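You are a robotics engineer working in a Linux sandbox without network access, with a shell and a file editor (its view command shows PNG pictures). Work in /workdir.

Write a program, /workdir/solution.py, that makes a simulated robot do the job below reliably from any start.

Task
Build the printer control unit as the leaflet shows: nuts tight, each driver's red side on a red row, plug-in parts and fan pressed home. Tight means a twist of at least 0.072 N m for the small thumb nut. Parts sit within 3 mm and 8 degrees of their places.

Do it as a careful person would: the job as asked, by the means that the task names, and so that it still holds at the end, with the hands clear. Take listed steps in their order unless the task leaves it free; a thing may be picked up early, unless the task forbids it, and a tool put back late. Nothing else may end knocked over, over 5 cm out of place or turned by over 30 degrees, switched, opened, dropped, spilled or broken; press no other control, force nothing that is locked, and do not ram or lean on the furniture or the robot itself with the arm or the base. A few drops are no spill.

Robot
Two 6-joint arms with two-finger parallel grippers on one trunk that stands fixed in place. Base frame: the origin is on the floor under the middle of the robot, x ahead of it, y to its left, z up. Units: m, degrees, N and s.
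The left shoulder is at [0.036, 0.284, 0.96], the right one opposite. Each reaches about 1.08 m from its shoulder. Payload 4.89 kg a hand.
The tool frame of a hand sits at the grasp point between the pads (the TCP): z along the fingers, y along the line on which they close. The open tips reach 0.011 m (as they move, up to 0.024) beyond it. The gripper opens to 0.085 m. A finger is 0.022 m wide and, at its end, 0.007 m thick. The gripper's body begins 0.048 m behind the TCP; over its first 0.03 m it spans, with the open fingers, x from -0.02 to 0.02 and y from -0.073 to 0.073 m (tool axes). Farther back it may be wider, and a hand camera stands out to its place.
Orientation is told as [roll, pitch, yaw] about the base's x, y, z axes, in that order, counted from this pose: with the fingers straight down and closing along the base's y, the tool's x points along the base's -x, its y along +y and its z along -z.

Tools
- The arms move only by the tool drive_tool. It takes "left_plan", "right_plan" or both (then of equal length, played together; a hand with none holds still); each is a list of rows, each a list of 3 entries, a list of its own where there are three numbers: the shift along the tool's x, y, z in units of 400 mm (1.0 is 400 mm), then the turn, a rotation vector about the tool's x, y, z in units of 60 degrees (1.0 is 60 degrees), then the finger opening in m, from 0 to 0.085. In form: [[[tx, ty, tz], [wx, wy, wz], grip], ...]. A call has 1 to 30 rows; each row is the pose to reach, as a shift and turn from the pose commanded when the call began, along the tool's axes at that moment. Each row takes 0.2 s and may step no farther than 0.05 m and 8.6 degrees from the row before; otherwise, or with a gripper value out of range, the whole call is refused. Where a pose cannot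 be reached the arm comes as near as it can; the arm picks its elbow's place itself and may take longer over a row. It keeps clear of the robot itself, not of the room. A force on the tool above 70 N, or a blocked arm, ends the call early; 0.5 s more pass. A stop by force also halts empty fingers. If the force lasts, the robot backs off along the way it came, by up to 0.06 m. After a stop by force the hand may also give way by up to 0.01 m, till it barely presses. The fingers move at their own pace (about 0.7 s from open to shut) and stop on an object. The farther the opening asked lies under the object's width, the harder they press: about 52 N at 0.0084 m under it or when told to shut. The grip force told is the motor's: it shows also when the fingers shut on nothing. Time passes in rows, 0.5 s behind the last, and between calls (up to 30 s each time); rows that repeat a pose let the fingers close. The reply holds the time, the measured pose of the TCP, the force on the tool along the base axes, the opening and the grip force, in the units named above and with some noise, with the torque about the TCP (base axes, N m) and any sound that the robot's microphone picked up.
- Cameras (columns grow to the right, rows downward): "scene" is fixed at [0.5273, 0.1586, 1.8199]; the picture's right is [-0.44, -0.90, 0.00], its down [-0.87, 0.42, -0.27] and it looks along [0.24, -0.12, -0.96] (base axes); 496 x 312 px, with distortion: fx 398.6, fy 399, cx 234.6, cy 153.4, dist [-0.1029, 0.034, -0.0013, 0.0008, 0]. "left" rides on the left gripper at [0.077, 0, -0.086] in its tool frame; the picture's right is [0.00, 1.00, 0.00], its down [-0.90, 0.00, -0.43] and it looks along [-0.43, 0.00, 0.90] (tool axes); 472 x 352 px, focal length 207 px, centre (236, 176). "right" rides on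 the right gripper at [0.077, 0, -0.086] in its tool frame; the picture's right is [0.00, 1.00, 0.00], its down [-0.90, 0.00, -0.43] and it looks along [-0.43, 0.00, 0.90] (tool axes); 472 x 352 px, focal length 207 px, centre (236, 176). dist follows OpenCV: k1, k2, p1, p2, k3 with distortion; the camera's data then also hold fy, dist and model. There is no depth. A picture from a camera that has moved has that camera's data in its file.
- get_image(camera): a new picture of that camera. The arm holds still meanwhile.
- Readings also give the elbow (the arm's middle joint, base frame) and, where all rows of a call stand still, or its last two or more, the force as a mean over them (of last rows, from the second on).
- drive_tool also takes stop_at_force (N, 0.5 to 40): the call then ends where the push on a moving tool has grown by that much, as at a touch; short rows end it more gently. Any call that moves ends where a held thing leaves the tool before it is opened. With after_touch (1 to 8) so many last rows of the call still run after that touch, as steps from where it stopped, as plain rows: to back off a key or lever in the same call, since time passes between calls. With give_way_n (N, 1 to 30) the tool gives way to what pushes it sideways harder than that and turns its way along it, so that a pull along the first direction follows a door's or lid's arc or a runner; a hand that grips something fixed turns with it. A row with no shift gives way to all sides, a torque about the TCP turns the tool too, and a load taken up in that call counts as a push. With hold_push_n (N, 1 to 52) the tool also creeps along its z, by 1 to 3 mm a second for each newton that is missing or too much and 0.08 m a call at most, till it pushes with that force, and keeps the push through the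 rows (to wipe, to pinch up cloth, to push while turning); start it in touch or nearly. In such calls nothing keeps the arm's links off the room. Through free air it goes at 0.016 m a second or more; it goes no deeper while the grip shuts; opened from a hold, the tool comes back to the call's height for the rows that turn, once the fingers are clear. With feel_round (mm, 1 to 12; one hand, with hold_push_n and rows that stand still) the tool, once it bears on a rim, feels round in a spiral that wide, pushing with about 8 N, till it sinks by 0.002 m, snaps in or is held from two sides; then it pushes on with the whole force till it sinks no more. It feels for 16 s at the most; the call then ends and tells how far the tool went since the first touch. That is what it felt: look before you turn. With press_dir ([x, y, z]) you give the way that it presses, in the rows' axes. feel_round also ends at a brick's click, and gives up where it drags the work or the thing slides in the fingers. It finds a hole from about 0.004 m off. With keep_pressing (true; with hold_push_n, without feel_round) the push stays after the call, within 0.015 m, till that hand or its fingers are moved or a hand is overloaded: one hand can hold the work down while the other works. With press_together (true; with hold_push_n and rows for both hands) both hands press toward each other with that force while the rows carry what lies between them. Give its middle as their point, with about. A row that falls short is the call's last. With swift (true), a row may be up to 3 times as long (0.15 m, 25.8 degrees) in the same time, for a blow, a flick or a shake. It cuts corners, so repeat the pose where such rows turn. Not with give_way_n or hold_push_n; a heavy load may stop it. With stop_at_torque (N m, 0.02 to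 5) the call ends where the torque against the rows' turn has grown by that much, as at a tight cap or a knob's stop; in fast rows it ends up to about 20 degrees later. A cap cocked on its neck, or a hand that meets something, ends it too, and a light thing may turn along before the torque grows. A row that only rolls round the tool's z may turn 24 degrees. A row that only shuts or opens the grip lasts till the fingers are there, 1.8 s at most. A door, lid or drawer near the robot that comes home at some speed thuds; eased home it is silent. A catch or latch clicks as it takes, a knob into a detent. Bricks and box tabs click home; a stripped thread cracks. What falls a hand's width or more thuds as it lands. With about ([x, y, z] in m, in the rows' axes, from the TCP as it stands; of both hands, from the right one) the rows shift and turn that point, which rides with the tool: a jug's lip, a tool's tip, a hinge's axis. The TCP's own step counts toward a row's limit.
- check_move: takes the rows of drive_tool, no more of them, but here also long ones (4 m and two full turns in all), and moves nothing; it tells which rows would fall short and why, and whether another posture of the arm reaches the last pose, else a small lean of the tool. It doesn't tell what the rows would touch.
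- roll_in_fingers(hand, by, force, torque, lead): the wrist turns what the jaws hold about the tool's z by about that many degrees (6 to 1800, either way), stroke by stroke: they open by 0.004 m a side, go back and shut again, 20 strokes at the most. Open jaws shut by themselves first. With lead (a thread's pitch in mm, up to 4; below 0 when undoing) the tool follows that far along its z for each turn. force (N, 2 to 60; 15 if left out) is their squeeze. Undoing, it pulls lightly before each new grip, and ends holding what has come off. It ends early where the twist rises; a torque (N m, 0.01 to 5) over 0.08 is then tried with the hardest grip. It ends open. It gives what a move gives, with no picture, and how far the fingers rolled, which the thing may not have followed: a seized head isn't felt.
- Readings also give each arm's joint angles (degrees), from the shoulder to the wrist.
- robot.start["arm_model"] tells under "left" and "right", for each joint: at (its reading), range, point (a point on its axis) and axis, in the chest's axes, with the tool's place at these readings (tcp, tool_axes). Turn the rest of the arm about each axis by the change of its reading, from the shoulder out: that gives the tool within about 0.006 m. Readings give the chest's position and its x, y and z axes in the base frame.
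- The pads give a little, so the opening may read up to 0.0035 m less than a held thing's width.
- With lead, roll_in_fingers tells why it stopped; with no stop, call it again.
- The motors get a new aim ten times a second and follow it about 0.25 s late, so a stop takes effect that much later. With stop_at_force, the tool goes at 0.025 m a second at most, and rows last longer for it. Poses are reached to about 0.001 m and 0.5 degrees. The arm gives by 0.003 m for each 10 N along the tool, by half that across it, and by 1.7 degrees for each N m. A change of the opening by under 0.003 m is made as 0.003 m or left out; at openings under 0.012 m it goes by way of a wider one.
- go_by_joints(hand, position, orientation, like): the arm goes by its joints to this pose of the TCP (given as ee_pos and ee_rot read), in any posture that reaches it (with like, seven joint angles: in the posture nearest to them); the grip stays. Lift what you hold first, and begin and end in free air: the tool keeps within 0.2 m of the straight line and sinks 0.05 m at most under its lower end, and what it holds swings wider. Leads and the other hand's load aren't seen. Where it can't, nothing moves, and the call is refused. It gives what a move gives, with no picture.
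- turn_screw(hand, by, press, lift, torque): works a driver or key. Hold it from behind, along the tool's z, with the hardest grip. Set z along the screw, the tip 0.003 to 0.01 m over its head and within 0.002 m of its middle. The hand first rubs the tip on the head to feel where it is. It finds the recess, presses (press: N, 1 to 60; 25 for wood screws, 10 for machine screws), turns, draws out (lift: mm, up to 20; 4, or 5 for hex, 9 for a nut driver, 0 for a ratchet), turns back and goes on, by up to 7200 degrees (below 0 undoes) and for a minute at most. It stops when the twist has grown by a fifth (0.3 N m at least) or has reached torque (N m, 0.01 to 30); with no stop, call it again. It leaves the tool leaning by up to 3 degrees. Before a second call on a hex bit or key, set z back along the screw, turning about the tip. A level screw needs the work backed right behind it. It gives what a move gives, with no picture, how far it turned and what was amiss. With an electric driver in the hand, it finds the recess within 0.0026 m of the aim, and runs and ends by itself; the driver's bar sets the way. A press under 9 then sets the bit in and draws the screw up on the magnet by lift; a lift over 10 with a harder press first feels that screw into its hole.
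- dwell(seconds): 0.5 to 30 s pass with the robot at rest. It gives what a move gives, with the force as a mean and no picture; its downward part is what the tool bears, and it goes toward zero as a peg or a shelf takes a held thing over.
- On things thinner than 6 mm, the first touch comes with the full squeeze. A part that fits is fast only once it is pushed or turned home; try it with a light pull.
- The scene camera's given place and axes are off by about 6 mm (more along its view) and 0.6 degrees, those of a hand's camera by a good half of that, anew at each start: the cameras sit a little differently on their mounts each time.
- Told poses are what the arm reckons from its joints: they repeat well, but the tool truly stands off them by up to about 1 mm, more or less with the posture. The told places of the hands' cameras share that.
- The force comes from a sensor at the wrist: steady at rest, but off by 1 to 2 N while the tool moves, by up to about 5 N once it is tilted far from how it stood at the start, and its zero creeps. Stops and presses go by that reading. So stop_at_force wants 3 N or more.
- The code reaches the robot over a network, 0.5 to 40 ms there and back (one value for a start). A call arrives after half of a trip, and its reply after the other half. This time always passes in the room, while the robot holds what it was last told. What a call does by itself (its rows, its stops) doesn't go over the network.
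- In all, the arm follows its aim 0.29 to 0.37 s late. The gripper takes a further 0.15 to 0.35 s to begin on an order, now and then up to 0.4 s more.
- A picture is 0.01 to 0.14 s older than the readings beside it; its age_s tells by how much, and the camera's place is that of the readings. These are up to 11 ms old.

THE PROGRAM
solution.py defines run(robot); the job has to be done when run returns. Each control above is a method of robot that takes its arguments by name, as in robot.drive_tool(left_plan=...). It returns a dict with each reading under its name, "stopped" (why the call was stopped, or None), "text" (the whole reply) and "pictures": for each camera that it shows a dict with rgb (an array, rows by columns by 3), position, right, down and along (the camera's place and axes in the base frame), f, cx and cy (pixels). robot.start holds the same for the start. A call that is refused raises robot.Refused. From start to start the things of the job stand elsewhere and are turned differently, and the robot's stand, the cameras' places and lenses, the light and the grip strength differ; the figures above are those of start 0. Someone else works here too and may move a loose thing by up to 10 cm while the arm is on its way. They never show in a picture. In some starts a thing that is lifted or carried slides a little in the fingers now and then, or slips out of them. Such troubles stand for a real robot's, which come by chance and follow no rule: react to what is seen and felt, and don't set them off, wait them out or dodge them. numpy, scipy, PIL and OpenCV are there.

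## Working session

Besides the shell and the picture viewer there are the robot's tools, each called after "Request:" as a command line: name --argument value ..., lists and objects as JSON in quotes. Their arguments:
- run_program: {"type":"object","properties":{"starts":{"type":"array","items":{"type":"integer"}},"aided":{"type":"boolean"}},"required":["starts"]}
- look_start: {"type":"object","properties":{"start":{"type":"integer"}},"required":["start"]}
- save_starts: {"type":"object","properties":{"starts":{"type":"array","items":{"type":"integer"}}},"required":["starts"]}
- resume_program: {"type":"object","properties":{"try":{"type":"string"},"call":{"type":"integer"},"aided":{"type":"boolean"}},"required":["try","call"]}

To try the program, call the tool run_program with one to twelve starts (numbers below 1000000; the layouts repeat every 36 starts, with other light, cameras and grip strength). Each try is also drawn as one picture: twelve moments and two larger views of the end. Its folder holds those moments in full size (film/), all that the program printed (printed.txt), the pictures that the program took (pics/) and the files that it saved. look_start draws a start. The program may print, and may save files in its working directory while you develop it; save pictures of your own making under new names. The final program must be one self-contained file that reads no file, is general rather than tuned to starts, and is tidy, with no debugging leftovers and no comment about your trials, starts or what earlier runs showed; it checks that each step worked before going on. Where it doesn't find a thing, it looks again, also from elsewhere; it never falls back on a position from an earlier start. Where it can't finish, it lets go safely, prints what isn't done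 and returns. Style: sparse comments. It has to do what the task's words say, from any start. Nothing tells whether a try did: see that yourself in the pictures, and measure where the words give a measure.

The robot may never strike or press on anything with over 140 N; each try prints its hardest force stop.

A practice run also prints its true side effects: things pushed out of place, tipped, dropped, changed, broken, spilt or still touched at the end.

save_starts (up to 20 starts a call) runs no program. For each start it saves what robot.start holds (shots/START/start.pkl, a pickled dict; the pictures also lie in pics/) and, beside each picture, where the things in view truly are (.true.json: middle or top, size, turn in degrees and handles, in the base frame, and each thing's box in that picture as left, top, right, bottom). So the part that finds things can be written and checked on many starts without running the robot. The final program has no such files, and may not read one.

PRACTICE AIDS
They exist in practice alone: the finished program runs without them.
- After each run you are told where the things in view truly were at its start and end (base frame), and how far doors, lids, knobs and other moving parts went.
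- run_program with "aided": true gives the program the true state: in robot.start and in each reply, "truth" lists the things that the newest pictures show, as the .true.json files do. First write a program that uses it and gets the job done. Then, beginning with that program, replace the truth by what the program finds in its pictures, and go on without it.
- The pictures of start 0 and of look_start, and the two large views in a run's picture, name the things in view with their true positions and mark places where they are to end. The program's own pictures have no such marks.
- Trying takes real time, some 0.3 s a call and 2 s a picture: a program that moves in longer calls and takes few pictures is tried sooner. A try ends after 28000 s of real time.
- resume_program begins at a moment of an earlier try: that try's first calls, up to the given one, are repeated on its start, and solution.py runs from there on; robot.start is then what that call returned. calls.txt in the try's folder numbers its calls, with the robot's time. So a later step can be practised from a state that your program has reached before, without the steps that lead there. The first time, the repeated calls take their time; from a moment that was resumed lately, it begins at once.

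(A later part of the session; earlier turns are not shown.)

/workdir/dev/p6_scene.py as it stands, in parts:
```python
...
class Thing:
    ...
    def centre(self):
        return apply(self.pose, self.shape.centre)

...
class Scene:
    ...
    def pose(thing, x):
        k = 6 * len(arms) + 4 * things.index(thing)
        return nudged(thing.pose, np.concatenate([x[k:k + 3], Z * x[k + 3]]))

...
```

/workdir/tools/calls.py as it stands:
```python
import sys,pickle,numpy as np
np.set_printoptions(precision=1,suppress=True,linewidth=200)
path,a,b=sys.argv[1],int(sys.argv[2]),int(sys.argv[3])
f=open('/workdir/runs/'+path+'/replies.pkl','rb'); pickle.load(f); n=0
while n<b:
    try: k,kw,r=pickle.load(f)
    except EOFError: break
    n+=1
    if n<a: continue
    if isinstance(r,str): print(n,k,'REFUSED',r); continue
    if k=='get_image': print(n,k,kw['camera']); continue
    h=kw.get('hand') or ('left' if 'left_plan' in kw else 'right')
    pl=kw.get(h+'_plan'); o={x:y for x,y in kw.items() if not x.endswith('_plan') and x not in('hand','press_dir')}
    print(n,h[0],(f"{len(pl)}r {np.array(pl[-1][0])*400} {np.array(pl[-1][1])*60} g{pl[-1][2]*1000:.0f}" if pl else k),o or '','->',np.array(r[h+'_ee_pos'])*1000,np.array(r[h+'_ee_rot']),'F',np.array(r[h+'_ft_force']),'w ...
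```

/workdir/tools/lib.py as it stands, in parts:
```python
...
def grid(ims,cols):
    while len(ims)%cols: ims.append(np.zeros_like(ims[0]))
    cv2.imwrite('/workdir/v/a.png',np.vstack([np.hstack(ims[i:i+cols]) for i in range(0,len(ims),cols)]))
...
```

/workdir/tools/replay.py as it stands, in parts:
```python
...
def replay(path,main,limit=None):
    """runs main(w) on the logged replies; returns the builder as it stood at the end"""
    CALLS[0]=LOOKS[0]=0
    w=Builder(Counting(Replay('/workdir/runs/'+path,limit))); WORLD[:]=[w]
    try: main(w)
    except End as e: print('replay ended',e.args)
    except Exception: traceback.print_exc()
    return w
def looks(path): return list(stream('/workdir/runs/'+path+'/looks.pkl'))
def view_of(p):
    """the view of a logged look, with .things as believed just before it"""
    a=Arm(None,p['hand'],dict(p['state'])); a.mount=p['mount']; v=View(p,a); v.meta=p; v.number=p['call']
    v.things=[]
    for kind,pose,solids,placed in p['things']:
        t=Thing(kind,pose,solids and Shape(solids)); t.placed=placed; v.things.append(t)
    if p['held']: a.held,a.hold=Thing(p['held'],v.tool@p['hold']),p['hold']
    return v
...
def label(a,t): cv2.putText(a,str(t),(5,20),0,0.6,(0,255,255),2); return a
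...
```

Request:
run_program --starts '[46,47,49,51]'

```text
start 46: the program ran to its end; ended at 2417 s after 892 calls; force stops 0; side effects: none; picture: runs/037_start46/film.png
truly, at the start (base frame, m): power supply middle [0.843, 0.107, 0.758], turned -179.0 degrees; printer mainboard middle [0.92, -0.19, 0.747], turned -84.0 degrees; nylon standoff middle [0.671, 0.108, 0.736], turned -49.0 degrees; nylon standoff middle [0.828, 0.199, 0.736], turned 162.0 degrees; nylon standoff middle [0.873, 0.216, 0.736], turned -45.0 degrees; nylon standoff middle [0.921, 0.52, 0.736], turned -112.0 degrees; small thumb nut middle [0.782, -0.178, 0.736], turned -70.0 degrees; small thumb nut middle [0.69, -0.173, 0.736], turned -180.0 degrees; small thumb nut middle [0.723, -0.282, 0.736], turned -54.0 degrees; small thumb nut middle [0.911, -0.055, 0.736], turned -155.0 degrees; stepper driver middle [0.745, 0.325, 0.737], turned 18.0 degrees; stepper driver middle [0.776, 0.43, 0.737], turned 120.0 degrees; stepper driver middle [0.671, 0.371, 0.737], turned -173.0 degrees; stepper driver middle [0.826, 0.525, 0.737], turned -27.0 degrees; red fuse middle [0.705, 0.294, 0.732], turned 78.0 degrees; blue fuse middle [0.936, 0.436, 0.737], turned -14.0 degrees
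truly, at the end (base frame, m): power supply middle [0.772, 0.001, 0.758], turned 178.0 degrees; printer mainboard middle [0.773, 0.002, 0.783], turned 178.0 degrees; nylon standoff middle [0.693, -0.014, 0.772], turned -63.0 degrees; small thumb nut middle [0.694, 0.024, 0.786], turned -3.0 degrees; small thumb nut middle [0.852, 0.017, 0.786], turned -119.0 degrees; small thumb nut middle [0.851, -0.021, 0.785], turned -77.0 degrees; small thumb nut middle [0.693, -0.014, 0.785], turned -139.0 degrees; stepper driver middle [0.76, -0.012, 0.793], turned 177.0 degrees; stepper driver middle [0.734, -0.01, 0.793], turned 178.0 degrees; green terminal plug middle [0.747, 0.021, 0.792], turned 177.0 degrees; green terminal plug middle [0.723, 0.021, 0.792], turned 177.0 degrees; orange fan bridge middle [0.772, 0.001, 0.796], turned -2.0 degrees; black crank handle middle [0.73, 0.65, 0.743], turned -90.0 degrees; blue bobbin middle [0.81, 0.65, 0.746], turned -90.0 degrees; large thumb nut middle [0.72, 0.71, 0.737], turned -90.0 degrees; grey parts caddy middle [0.886, 0.352, 0.737], turned -91.0 degrees
The control unit is built.
6 setbacks; done 19

start 47: the program ran to its end; ended at 2358 s after 869 calls; force stops 0; side effects: none; picture: runs/037_start47/film.png
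truly, at the start (base frame, m): power supply middle [0.937, -0.02, 0.758], turned -84.0 degrees; printer mainboard middle [0.906, -0.252, 0.747], turned -97.0 degrees; nylon standoff middle [0.825, 0.208, 0.736], turned 166.0 degrees; nylon standoff middle [0.805, 0.415, 0.736], turned 89.0 degrees; nylon standoff middle [0.733, 0.043, 0.736], turned 178.0 degrees; nylon standoff middle [0.822, 0.088, 0.736], turned -28.0 degrees; small thumb nut middle [0.991, -0.21, 0.736], turned -46.0 degrees; small thumb nut middle [0.834, -0.067, 0.736], turned -13.0 degrees; small thumb nut middle [0.804, -0.12, 0.736], turned 123.0 degrees; small thumb nut middle [0.784, -0.249, 0.736], turned 177.0 degrees; stepper driver middle [0.781, 0.246, 0.737], turned -62.0 degrees; stepper driver middle [0.751, 0.148, 0.737], turned 141.0 degrees; stepper driver middle [0.824, 0.018, 0.737], turned 128.0 degrees; stepper driver middle [0.773, 0.089, 0.737], turned -2.0 degrees; red fuse middle [0.728, 0.383, 0.732], turned -139.0 degrees; blue fuse middle [0.818, 0.361, 0.732], turned 57.0 degrees
truly, at the end (base frame, m): power supply middle [0.79, -0.046, 0.758], turned -89.0 degrees; printer mainboard middle [0.79, -0.045, 0.783], turned -89.0 degrees; nylon standoff middle [0.811, -0.124, 0.772], turned 1.0 degrees; nylon standoff middle [0.773, -0.125, 0.772], turned -22.0 degrees; small thumb nut middle [0.811, -0.124, 0.785], turned -49.0 degrees; small thumb nut middle [0.773, -0.125, 0.786], turned 25.0 degrees; small thumb nut middle [0.808, 0.034, 0.785], turned 131.0 degrees; small thumb nut middle [0.77, 0.033, 0.786], turned 72.0 degrees; stepper driver middle [0.804, -0.006, 0.793], turned -89.0 degrees; stepper driver middle [0.805, -0.084, 0.793], turned -89.0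 degrees; green terminal plug middle [0.774, -0.073, 0.792], turned 93.0 degrees; green terminal plug middle [0.774, -0.097, 0.792], turned 88.0 degrees; orange fan bridge middle [0.79, -0.046, 0.796], turned 92.0 degrees; black crank handle middle [0.78, 0.56, 0.743], turned -102.0 degrees; large thumb nut middle [0.77, 0.61, 0.737], turned -90.0 degrees; blue bobbin middle [0.86, 0.55, 0.746], turned -90.0 degrees
The control unit is built.
2 setbacks; done 19

start 49: the program ran to its end; ended at 3987 s after 1333 calls; force stops 0; side effects: none; picture: runs/037_start49/film.png
truly, at the start (base frame, m): power supply middle [0.91, 0.05, 0.758], turned -90.0 degrees; printer mainboard middle [0.951, -0.208, 0.747], turned -87.0 degrees; nylon standoff middle [0.901, 0.43, 0.736], turned -121.0 degrees; nylon standoff middle [0.789, 0.26, 0.736], turned -86.0 degrees; nylon standoff middle [0.747, 0.116, 0.736], turned -57.0 degrees; nylon standoff middle [0.74, 0.244, 0.736], turned -100.0 degrees; small thumb nut middle [0.993, -0.007, 0.736], turned -46.0 degrees; small thumb nut middle [0.858, -0.142, 0.736], turned -59.0 degrees; small thumb nut middle [0.719, 0.165, 0.736], turned -119.0 degrees; small thumb nut middle [0.783, -0.25, 0.736], turned 6.0 degrees; stepper driver middle [0.769, 0.387, 0.737], turned -48.0 degrees; stepper driver middle [0.882, 0.502, 0.737], turned -138.0 degrees; stepper driver middle [0.785, 0.305, 0.737], turned -140.0 degrees; stepper driver middle [0.868, 0.281, 0.74], turned -136.0 degrees; red fuse middle [0.841, 0.149, 0.732], turned -27.0 degrees; blue fuse middle [0.841, 0.079, 0.732], turned -32.0 degrees
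truly, at the end (base frame, m): power supply middle [0.776, -0.019, 0.758], turned -91.0 degrees; printer mainboard middle [0.776, -0.02, 0.783], turned -92.0 degrees; nylon standoff middle [0.755, -0.098, 0.772], turned -168.0 degrees; nylon standoff middle [0.793, -0.098, 0.772], turned -92.0 degrees; small thumb nut middle [0.793, -0.099, 0.785], turned -47.0 degrees; small thumb nut middle [0.755, -0.098, 0.785], turned -91.0 degrees; small thumb nut middle [0.759, 0.06, 0.786], turned -144.0 degrees; small thumb nut middle [0.797, 0.059, 0.786], turned -5.0 degrees; stepper driver middle [0.791, -0.007, 0.793], turned -92.0 degrees; stepper driver middle [0.79, -0.033, 0.793], turned -92.0 degrees; stepper driver middle [0.792, 0.019, 0.793], turned -92.0 degrees; stepper driver middle [0.789, -0.059, 0.793], turned -92.0 degrees; red fuse middle [0.763, 0.031, 0.791], turned 88.0 degrees; yellow relay middle [0.768, 0.204, 0.737], turned -89.0 degrees; green terminal plug middle [0.985, 0.248, 0.736], turned -160.0 degrees; green terminal plug middle [0.846, 0.237, 0.736], turned -97.0 degrees
Stopped: it is not to be seen. Not done: blue fuse, plug, plug, relay, fan
9 setbacks; done 14

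start 51: the program ran to its end; ended at 2205 s after 822 calls; force stops 0; side effects: none; picture: runs/037_start51/film.png
truly, at the start (base frame, m): power supply middle [0.872, -0.122, 0.758], turned -86.0 degrees; printer mainboard middle [0.93, -0.37, 0.747], turned -89.0 degrees; nylon standoff middle [0.756, 0.243, 0.736], turned -38.0 degrees; nylon standoff middle [0.735, 0.138, 0.736], turned -6.0 degrees; nylon standoff middle [0.778, 0.19, 0.736], turned -118.0 degrees; nylon standoff middle [0.775, -0.118, 0.736], turned -176.0 degrees; small thumb nut middle [0.83, -0.302, 0.736], turned 95.0 degrees; small thumb nut middle [0.734, -0.114, 0.736], turned -16.0 degrees; small thumb nut middle [0.745, -0.309, 0.736], turned -155.0 degrees; small thumb nut middle [0.663, -0.133, 0.736], turned 147.0 degrees; stepper driver middle [0.726, 0.07, 0.737], turned 14.0 degrees; stepper driver middle [0.925, 0.022, 0.737], turned 62.0 degrees; stepper driver middle [0.761, -0.069, 0.737], turned -176.0 degrees; stepper driver middle [0.937, 0.201, 0.737], turned 136.0 degrees; red fuse middle [0.82, 0.359, 0.732], turned 99.0 degrees; blue fuse middle [0.774, 0.27, 0.732], turned -146.0 degrees
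truly, at the end (base frame, m): power supply middle [0.837, -0.068, 0.758], turned -91.0 degrees; printer mainboard middle [0.837, -0.069, 0.783], turned -92.0 degrees; nylon standoff middle [0.816, -0.147, 0.772], turned 179.0 degrees; small thumb nut middle [0.819, 0.011, 0.785], turned 128.0 degrees; small thumb nut middle [0.857, 0.01, 0.786], turned -1.0 degrees; small thumb nut middle [0.817, -0.147, 0.785], turned 170.0 degrees; small thumb nut middle [0.855, -0.148, 0.785], turned 129.0 degrees; stepper driver middle [0.853, -0.03, 0.793], turned -91.0 degrees; stepper driver middle [0.851, -0.082, 0.793], turned -92.0 degrees; stepper driver middle [0.852, -0.056, 0.793], turned -92.0 degrees; stepper driver middle [0.851, -0.108, 0.793], turned -91.0 degrees; yellow relay middle [0.82, -0.068, 0.795], turned 89.0 degrees; green terminal plug middle [0.819, -0.119, 0.791], turned 89.0 degrees; green terminal plug middle [0.819, -0.095, 0.791], turned 88.0 degrees; orange fan bridge middle [0.837, -0.068, 0.796], turned 89.0 degrees; black crank handle middle [0.73, 0.45, 0.743], turned -90.0 degrees
The control unit is built.
2 setbacks; done 19
```

```bash
cd /workdir; rm -rf /tmp/dev_037; cp -r dev /tmp/dev_037; for s in 46 47 49 51; do echo == $s; grep -hE "SETBACK|lost|gone|weak|=== slot 1[3-8]" runs/037_start$s/notes.txt | cut -c1-150; done
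```

```text
== 46
[311] SETBACK driver Setback('it has slid too far into the fingers to be passed on') hand_over 
[506] === slot 13 red fuse
[565] === slot 14 blue fuse
[574] SETBACK blue fuse Setback('the fingers did not get hold of it') take 
[575] === slot 14 blue fuse
[583] SETBACK blue fuse Setback('the fingers did not get hold of it') take 
[584] === slot 14 blue fuse
[592] SETBACK blue fuse Setback('the fingers did not get hold of it') take 
[593] === slot 14 blue fuse
[601] SETBACK blue fuse Setback('the fingers did not get hold of it') take 
[602] === slot 14 blue fuse
[610] SETBACK blue fuse Setback('the fingers did not get hold of it') take 
[638] === slot 14 blue fuse
[698] === slot 15 plug
[742] === slot 16 plug
[794] === slot 17 relay
[843] === slot 18 fan
== 47
[568] === slot 13 red fuse
[611] === slot 14 blue fuse
[655] === slot 15 plug
[698] === slot 16 plug
[707] SETBACK plug Setback('the fingers did not get hold of it') take 
[708] === slot 16 plug
[761] === slot 17 relay
[812] === slot 18 fan
[822] SETBACK fan Setback('the fingers did not get hold of it') take 
[823] === slot 18 fan
== 49
[391] weak grip 5.0
[509] === slot 13 red fuse
[554] === slot 14 blue fuse
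[565] SETBACK blue fuse Setback('the left arm did not arrive: stopped in row 26 (left hand): the held thing left the tool; the commanded pose is now t
[566] lost blue fuse
[589] === slot 14 blue fuse
[589] SETBACK blue fuse Missing('it is not to be seen') pick 
[722] === slot 14 blue fuse
[722] SETBACK blue fuse Missing('it is not to be seen') pick 
[883] === slot 14 blue fuse
[883] SETBACK blue fuse Missing('it is not to be seen') pick 
[1013] === slot 14 blue fuse
[1013] SETBACK blue fuse Missing('it is not to be seen') pick 
[1105] === slot 14 blue fuse
[1126] SETBACK blue fuse Setback('the fingers did not get hold of it') take 
[1126] === slot 14 blue fuse
[1132] gone blue fuse
[1148] SETBACK blue fuse Missing('it is not to be seen') pick 
[1171] === slot 14 blue fuse
[1174] gone blue fuse
[1190] SETBACK blue fuse Missing('it is not to be seen') pick 
[1332] === slot 14 blue fuse
[1332] SETBACK blue fuse Missing('it is not to be seen') pick 
== 51
[319] SETBACK driver Setback('it has slid too far into the fingers to be passed on') hand_over 
[391] SETBACK driver Setback('the right arm did not arrive: stopped in row 8 (right hand): the held thing left the tool; the commanded pose is now the
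[392] lost driver
[549] === slot 13 red fuse
[593] === slot 14 blue fuse
[637] === slot 15 plug
[679] === slot 16 plug
[723] === slot 17 relay
[771] === slot 18 fan
```

```bash
cd /workdir && awk -F'[][]' '$2>=554 && $2<=600 || $2>=1100 && $2<=1195' runs/037_start49/notes.txt | cut -c1-200; python3 tools/calls.py 037_start49 558 590 | cut -c1-170
```

```text
[554] == checkpoint 13 call 554 t 1742.2
[554] === slot 14 blue fuse
[561] descent blue fuse pass lowest True touched True early -1.2 [-0.2  0.   0. ]
[563] grip width 18.0 of 18.3
[565]    | drive_tool stopped in row 26 (left hand): the held thing left the tool 
[565] SETBACK blue fuse Setback('the left arm did not arrive: stopped in row 26 (left hand): the held thing left the tool; the commanded pose is now the measured one') travel 
[566] lost blue fuse
[589] === slot 14 blue fuse
[589] SETBACK blue fuse Missing('it is not to be seen') pick 
[1105] === slot 14 blue fuse
[1122] descent blue fuse pass lowest True touched True early -1.2 [-0.2 -0.1  0.4]
[1124] grip width 4.3 of 18.3
[1126] SETBACK blue fuse Setback('the fingers did not get hold of it') take 
[1126] === slot 14 blue fuse
[1132] gone blue fuse
[1148] SETBACK blue fuse Missing('it is not to be seen') pick 
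[1171] === slot 14 blue fuse
[1174] gone blue fuse
[1190] SETBACK blue fuse Missing('it is not to be seen') pick 
558 get_image left
559 l 7r [-2.1 -2.5 17.8] [ -0.4   0.  -11.6] g32  -> [837.2 408.9 771.9] [  0.1   0.9 160.2] F [ 0.   0.2 -0.3] w31.9 t 1758.0  
560 l 1r [-0. -0. -0.] [-0.  0.  0.] g32  -> [837.2 408.8 772. ] [  0.1   0.9 160.2] F [ 0.1  0.1 -0.5] w31.9 t 1758.9  
561 l 7r [-0.2  0.3 20.6] [ 0.2 -0.2 -0. ] g32 {'stop_at_force': 4} -> [837.1 408.9 753.2] [  0.    0.9 160.2] F [-0.2  0.   0. ] w31.9 t 1761.0 stopped in row 7 (left ha
562 l 1r [ 0.   0.  -1.6] [-0.  0.  0.] g32  -> [837.1 408.8 754.8] [  0.1   0.9 160.2] F [-0.1  0.3 -0.1] w31.9 t 1761.9  
563 l 6r [0 0 0] [0 0 0] g0  -> [837.2 408.8 754.9] [  0.1   0.9 160.2] F [-0.1  0.  -0.2] w18.0 t 1764.0  
564 l 5r [  0.1   0.  -27. ] [-0.  0.  0.] g0 {'stop_at_force': 6} -> [837.1 409.1 782.1] [  0.1   0.9 160.2] F [-0.2  0.4 -0.9] w18.0 t 1765.8  
565 l 29r [ -2.8  77.  -12.5] [  1.7  36.3 150.9] g0  -> [811.9 347.3 794. ] [-20.2  11.3  24.6] F [-0.4  0.7  0.2] w0.0 t 1771.6 stopped in row 26 (left h 
566 l 1r [ 0.  0. -0.] [0. 0. 0.] g0  -> [811.9 347.3 794. ] [-20.2  11.3  24.7] F [-0.8  0.7  0.4] w0.0 t 1772.5  
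567 l 11r [-0.3  0.5  1.3] [-22.3  -6.7  26.4] g85  -> [812.  347.4 792.8] [0. 0. 0.] F [ 0.1  0.  -0.2] w85.2 t 1776.2  
568 get_image left
569 l 29r [42.  37.6  0.2] [  0.   0. 120.] g85  -> [769.8 385.1 792.2] [   0.1   -0.2 -119.9] F [-0.5 -0.4  0.2] w85.2 t 1783.0  
570 get_image left
571 l 11r [-60.9  99.8   1.8] [-14.    5.3   0.1] g85  -> [825.  282.4 790.7] [  14.     5.2 -119.5] F [ 0.8 -0.8  1.5] w85.2 t 1786.0  
572 get_image left
573 l 12r [  21.3 -167.4  -39.8] [  0.2   1.7 -29.9] g85  -> [686.5 385.4 790.7] [ 15.1  -0.7 -90.2] F [ 0.  -1.3  2. ] w85.2 t 1789.4  
574 get_image left
575 l 13r [ 69.  154.   46.3] [-14.    5.8  30.1] g85  -> [847.5 453.9 785.3] [  25.9   15.6 -116.5] F [ 0.5 -2.5  3.4] w85.2 t 1792.8  
576 get_image left
577 l 26r [ -79.5 -118.5 -248.8] [  32.    16.6 -116.9] g85  -> [600.5 439.6 928.9] [-0.1  0.   0.1] F [ 0.1 -0.2 -0.3] w85.2 t 1799.0  
578 r 28r [-218.2  702.4  142.9] [-25.5 -16.4  29.2] g85  -> [819.7 261.3 785.1] [ 28.8  -9.  -32.1] F [-1.2  0.8  0.9] w85.2 t 1806.3  
579 get_image right
580 r 28r [-206.9 -568.2 -442. ] [ 25.5  16.6 -29.1] g85  -> [ 597.8 -438.7  930.2] [ 0.1  0.2 -0.3] F [-0.3  0.9  0. ] w85.2 t 1813.0  
581 l 28r [-170.   -19.8  136.4] [  -0.1   -0.1 -119.9] g85  -> [770.2 420.2 792.9] [  0.2   0.  120.1] F [-0.3  0.  -0.1] w85.2 t 1819.3  
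582 get_image left
583 l 23r [-54.3  25.7   2.3] [16.  -5.3 89.5] g85  -> [721.  454.2 790.7] [ -7.  -13.3  30.6] F [ 0.3 -0.8  1.5] w85.2 t 1824.8  
584 get_image left
585 l 30r [-124.7 -190.5   53. ] [  1.8  -1.7 149.5] g85  -> [930.8 351.6 790.6] [  13.6    6.6 -119. ] F [ 0.8 -0.6  1.6] w85.2 t 1831.8  
586 l 1r [-0.4  0.3 -0.1] [-0.  -0.3  0.2] g85  -> [930.5 351.6 790.9] [  13.7    6.6 -119.5] F [ 0.6 -1.3  1.3] w85.2 t 1832.7  
587 get_image left
588 l 15r [-102.    36.9   -4.9] [ 11.6 -10.   29.5] g85  -> [910.4 244.5 793.5] [   0.1   -0.2 -149.9] F [-0.2  0.1 -0.1] w85.2 t 1836.7  
589 get_image left
590 l 15r [-231.5  189.   -30. ] [ 0.2  0.2 30.1] g85  -> [805.1 -35.2 824.9] [  -0.1    0.  -179.9] F [-0.4  0.4 -0.1] w85.2 t 1842.7  
```

View /workdir/runs/037_start49/film.png

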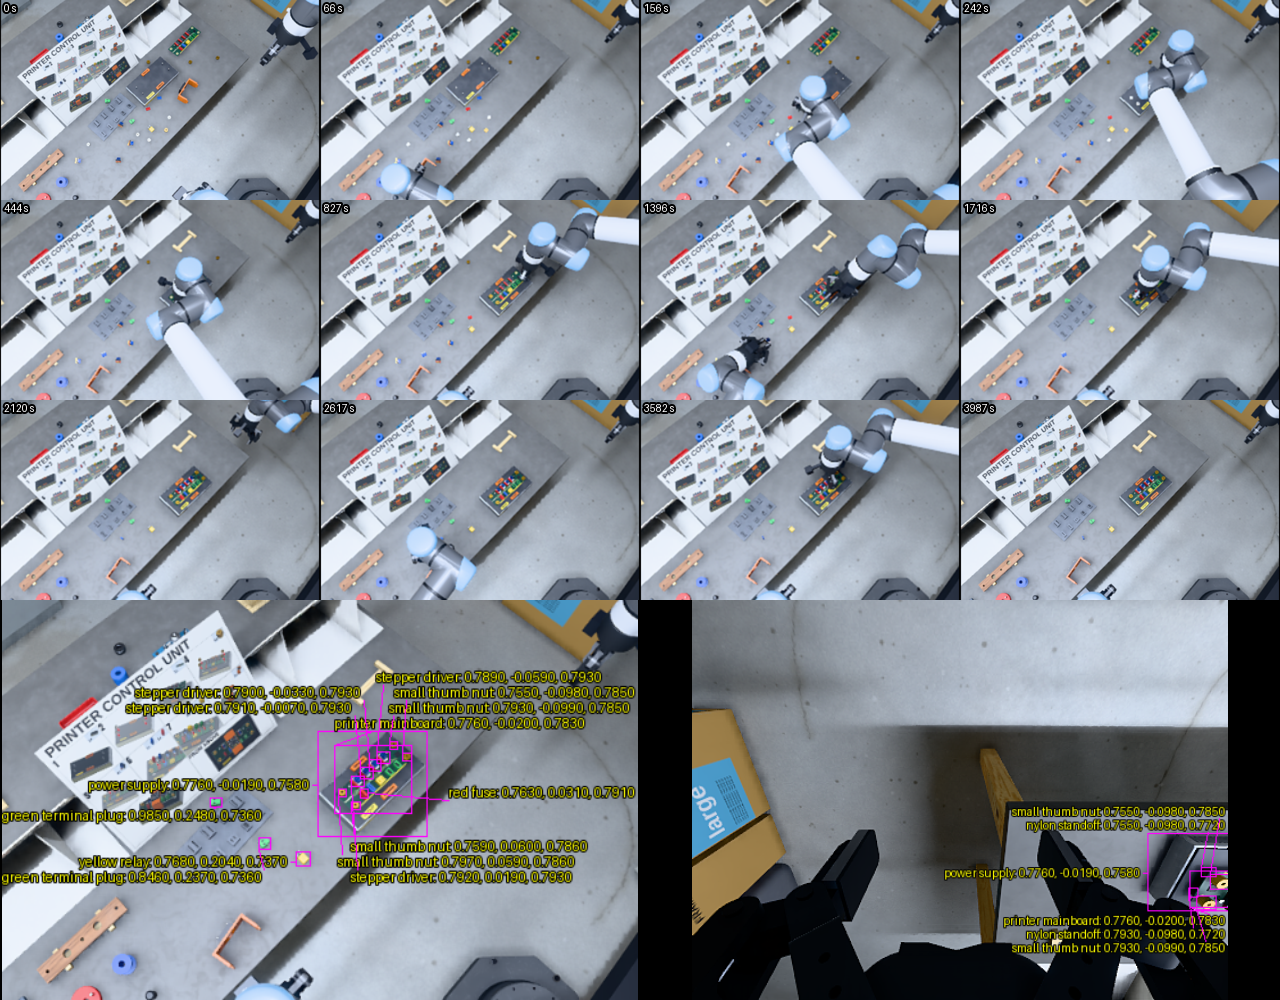

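```bash
cd /workdir && cat > /tmp/b.py <<'E'
exec(open('/workdir/tools/replay.py').read())
L={p['call']:p for p in looks('037_start49') if 556<=p['call']<=590 or 1100<p['call']<1135}
print(sorted(L))
ims=[label(np.ascontiguousarray(view_of(L[k]).rgb[::-1,::-1,::-1]),k) for k in (558,568,570,572,574,576,579,582,584)]
grid(ims,3)
for k in sorted(L):
    if k>1100: print(k,[(t.centre.round(3).tolist(),t.pose[:3,2].round(2).tolist()) for t in view_of(L[k]).things if t.kind=='blue fuse'])
E
python3 /tmp/b.py
```

```text
[558, 568, 570, 572, 574, 576, 579, 582, 584, 587, 589, 1102, 1105, 1107, 1109, 1111, 1113, 1115, 1118, 1128, 1130, 1132, 1134]
1102 []
1105 []
1107 [([0.839, 0.311, 0.731], [-0.44, -0.9, 0.0])]
1109 [([0.839, 0.311, 0.731], [-0.44, -0.9, 0.0])]
1111 [([0.839, 0.311, 0.731], [-0.44, -0.9, 0.0])]
1113 [([0.827, 0.32, 0.731], [-0.93, 0.37, 0.06])]
1115 [([0.827, 0.32, 0.731], [-0.93, 0.37, 0.06])]
1118 [([0.827, 0.32, 0.731], [-0.93, 0.37, 0.06])]
1128 [([0.822, 0.311, 0.731], [-0.93, 0.35, 0.04])]
1130 [([0.822, 0.311, 0.731], [-0.93, 0.35, 0.04])]
1132 [([0.822, 0.311, 0.731], [-0.93, 0.35, 0.04])]
1134 []
```

View /workdir/v/a.png

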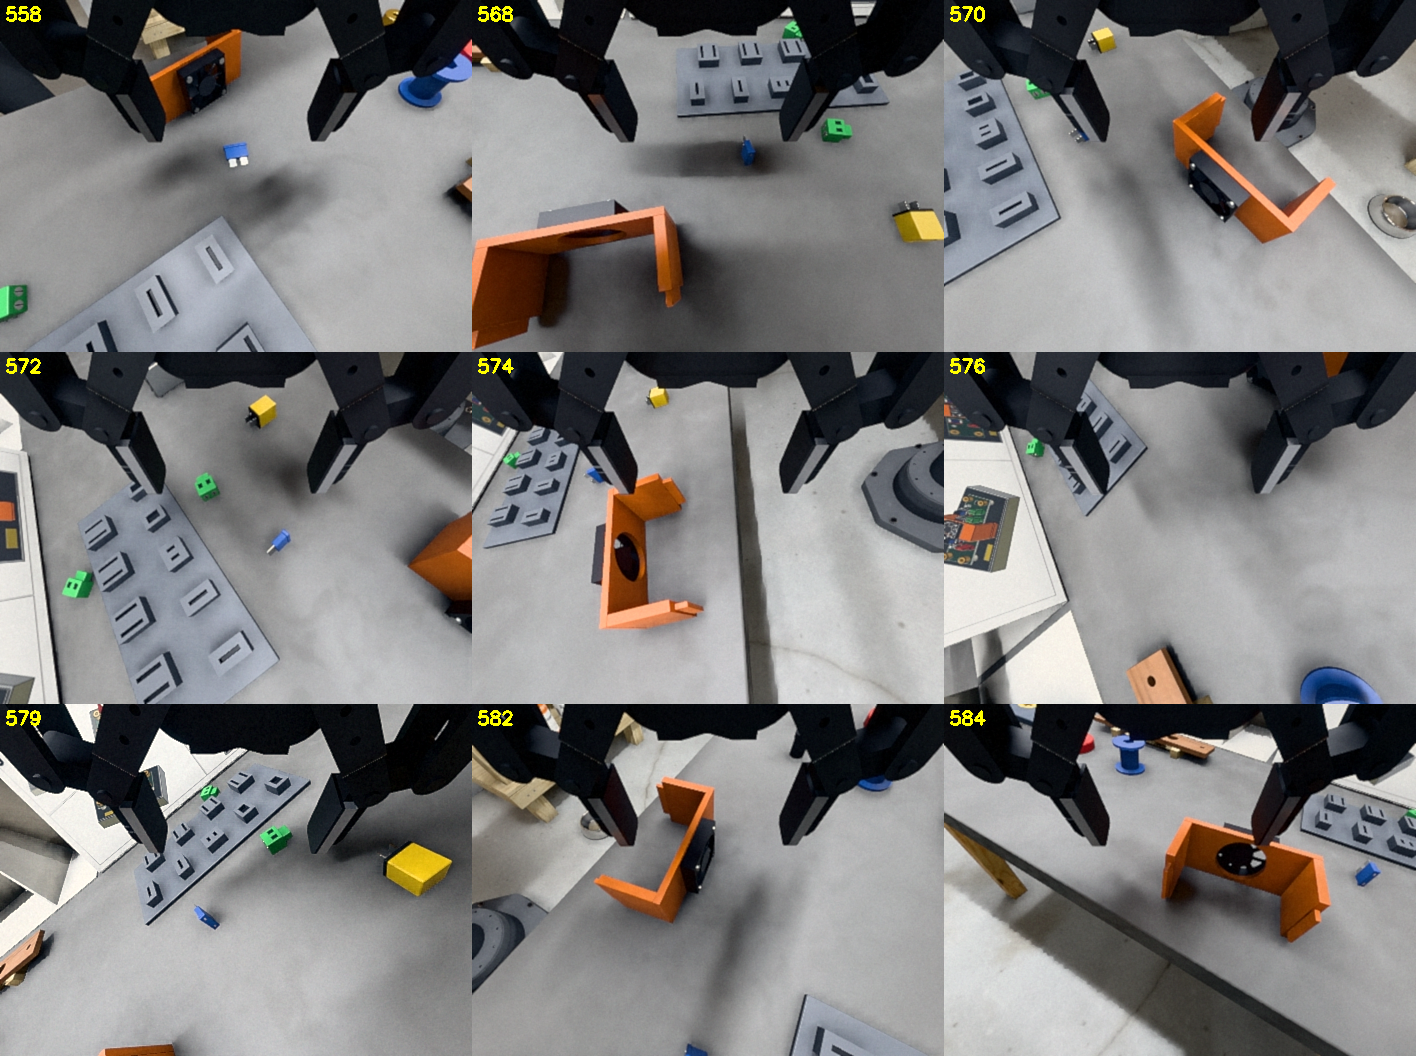

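```bash
cd /workdir && python3 tools/calls.py 037_start49 1118 1134 | cut -c1-170; cat > /tmp/b.py <<'E'
exec(open('/workdir/tools/replay.py').read())
L={p['call']:p for p in looks('037_start49') if 1100<p['call']<1200}
print(sorted(L))
ims=[label(np.ascontiguousarray(view_of(L[k]).rgb[::-1,::-1,::-1]),k) for k in (1118,1128,1130,1132,1134)+tuple(k for k in sorted(L) if 1168<k<1176)[:4]]
grid(ims,3)
for k in sorted(L):
    if 1168<k<1180: print(k,[(t.centre.round(3).tolist(),t.pose[:3,2].round(2).tolist()) for t in view_of(L[k]).things if t.kind=='blue fuse'])
E
python3 /tmp/b.py
```

```text
1118 get_image left
1119 l 30r [ -5.5   4.8 -55. ] [  -0.8   -0.5 -157. ] g32  -> [827.7 313.1 841.6] [-0.3 -0.9 37.2] F [-0.1  0.5  0. ] w32.4 t 3392.2  
1120 l 25r [ 3.4 -5.6 68.9] [   0.5   -0.1 -122.1] g32  -> [830.  307.  772.2] [ -0.8   0.8 159.1] F [-0.7  0.3  0.1] w32.4 t 3397.9  
1121 l 1r [0. 0. 0.] [-0.  0.  0.] g32  -> [830.  307.  772.4] [ -0.8   0.8 159.1] F [-0.4  0.2 -0.1] w32.4 t 3398.8  
1122 l 7r [-0.4  0.2 20.7] [ 0.1  0.2 -0.2] g32 {'stop_at_force': 4} -> [829.6 307.1 753.4] [ -0.7   0.7 159. ] F [-0.2 -0.1  0.4] w32.4 t 3400.9 stopped in row 7 (left h
1123 l 1r [ 0.   0.  -1.6] [-0.  0. -0.] g32  -> [829.9 307.1 754.9] [ -0.8   0.7 159. ] F [-0.4  0.2 -0.7] w32.4 t 3401.8  
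1124 l 6r [0 0 0] [0 0 0] g0  -> [829.9 307.1 755. ] [ -0.8   0.7 159. ] F [-0.4  0.  -0.4] w4.3 t 3403.9  
1125 l 1r [-0.  0.  0.] [-0.  0. -0.] g32  -> [829.9 307.1 755. ] [ -0.8   0.7 159. ] F [-0.6 -0.1 -0.7] w31.9 t 3405.2  
1126 l 3r [ -0.2   0.1 -29.7] [ 0.1  0.3 -0.3] g32  -> [828.9 306.3 784.6] [ -0.6   1.2 159.5] F [-0.6  0.3 -0.7] w31.9 t 3406.4  
1127 l 7r [-8.4 -1.5 -2. ] [-0.7 -1.1  9.5] g85  -> [821.6 311.3 786.8] [ -0.1   0.  149.8] F [-0.4  0.  -0.2] w85.2 t 3410.0  
1128 get_image left
1129 l 19r [-12.9   6.    2.2] [12.3  9.7 59.4] g85  -> [807.5 312.1 784.2] [-15.    2.   89.9] F [-0.1 -0.7  1.7] w85.2 t 3415.0  
1130 get_image left
1131 l 27r [  1.5 -14.1   1.5] [-11.2  14.5 119.3] g85  -> [821.1 311.  786.6] [  0.1   0.1 -30. ] F [-0.7  0.5  0. ] w85.2 t 3421.8  
1132 get_image left
1133 l 6r [-0.6 -0.1 -6. ] [ 0.1 -0.1 -0. ] g85  -> [821.8 310.5 792.9] [  0.1   0.2 -30. ] F [-0.9  0.6 -0.7] w85.2 t 3423.9  
1134 get_image left
[1102, 1105, 1107, 1109, 1111, 1113, 1115, 1118, 1128, 1130, 1132, 1134, 1136, 1138, 1140, 1142, 1145, 1148, 1151, 1153, 1155, 1159, 1161, 1163, 1165, 1167, 1169, 1171, 1174, 1176, 1178, 1180, 1182, 1184, 1186, 1188, 1190, 1195, 1197, 1199]
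1169 []
1171 []
1174 [([0.835, 0.315, 0.731], [-0.48, 0.88, 0.06])]
1176 []
1178 []
```

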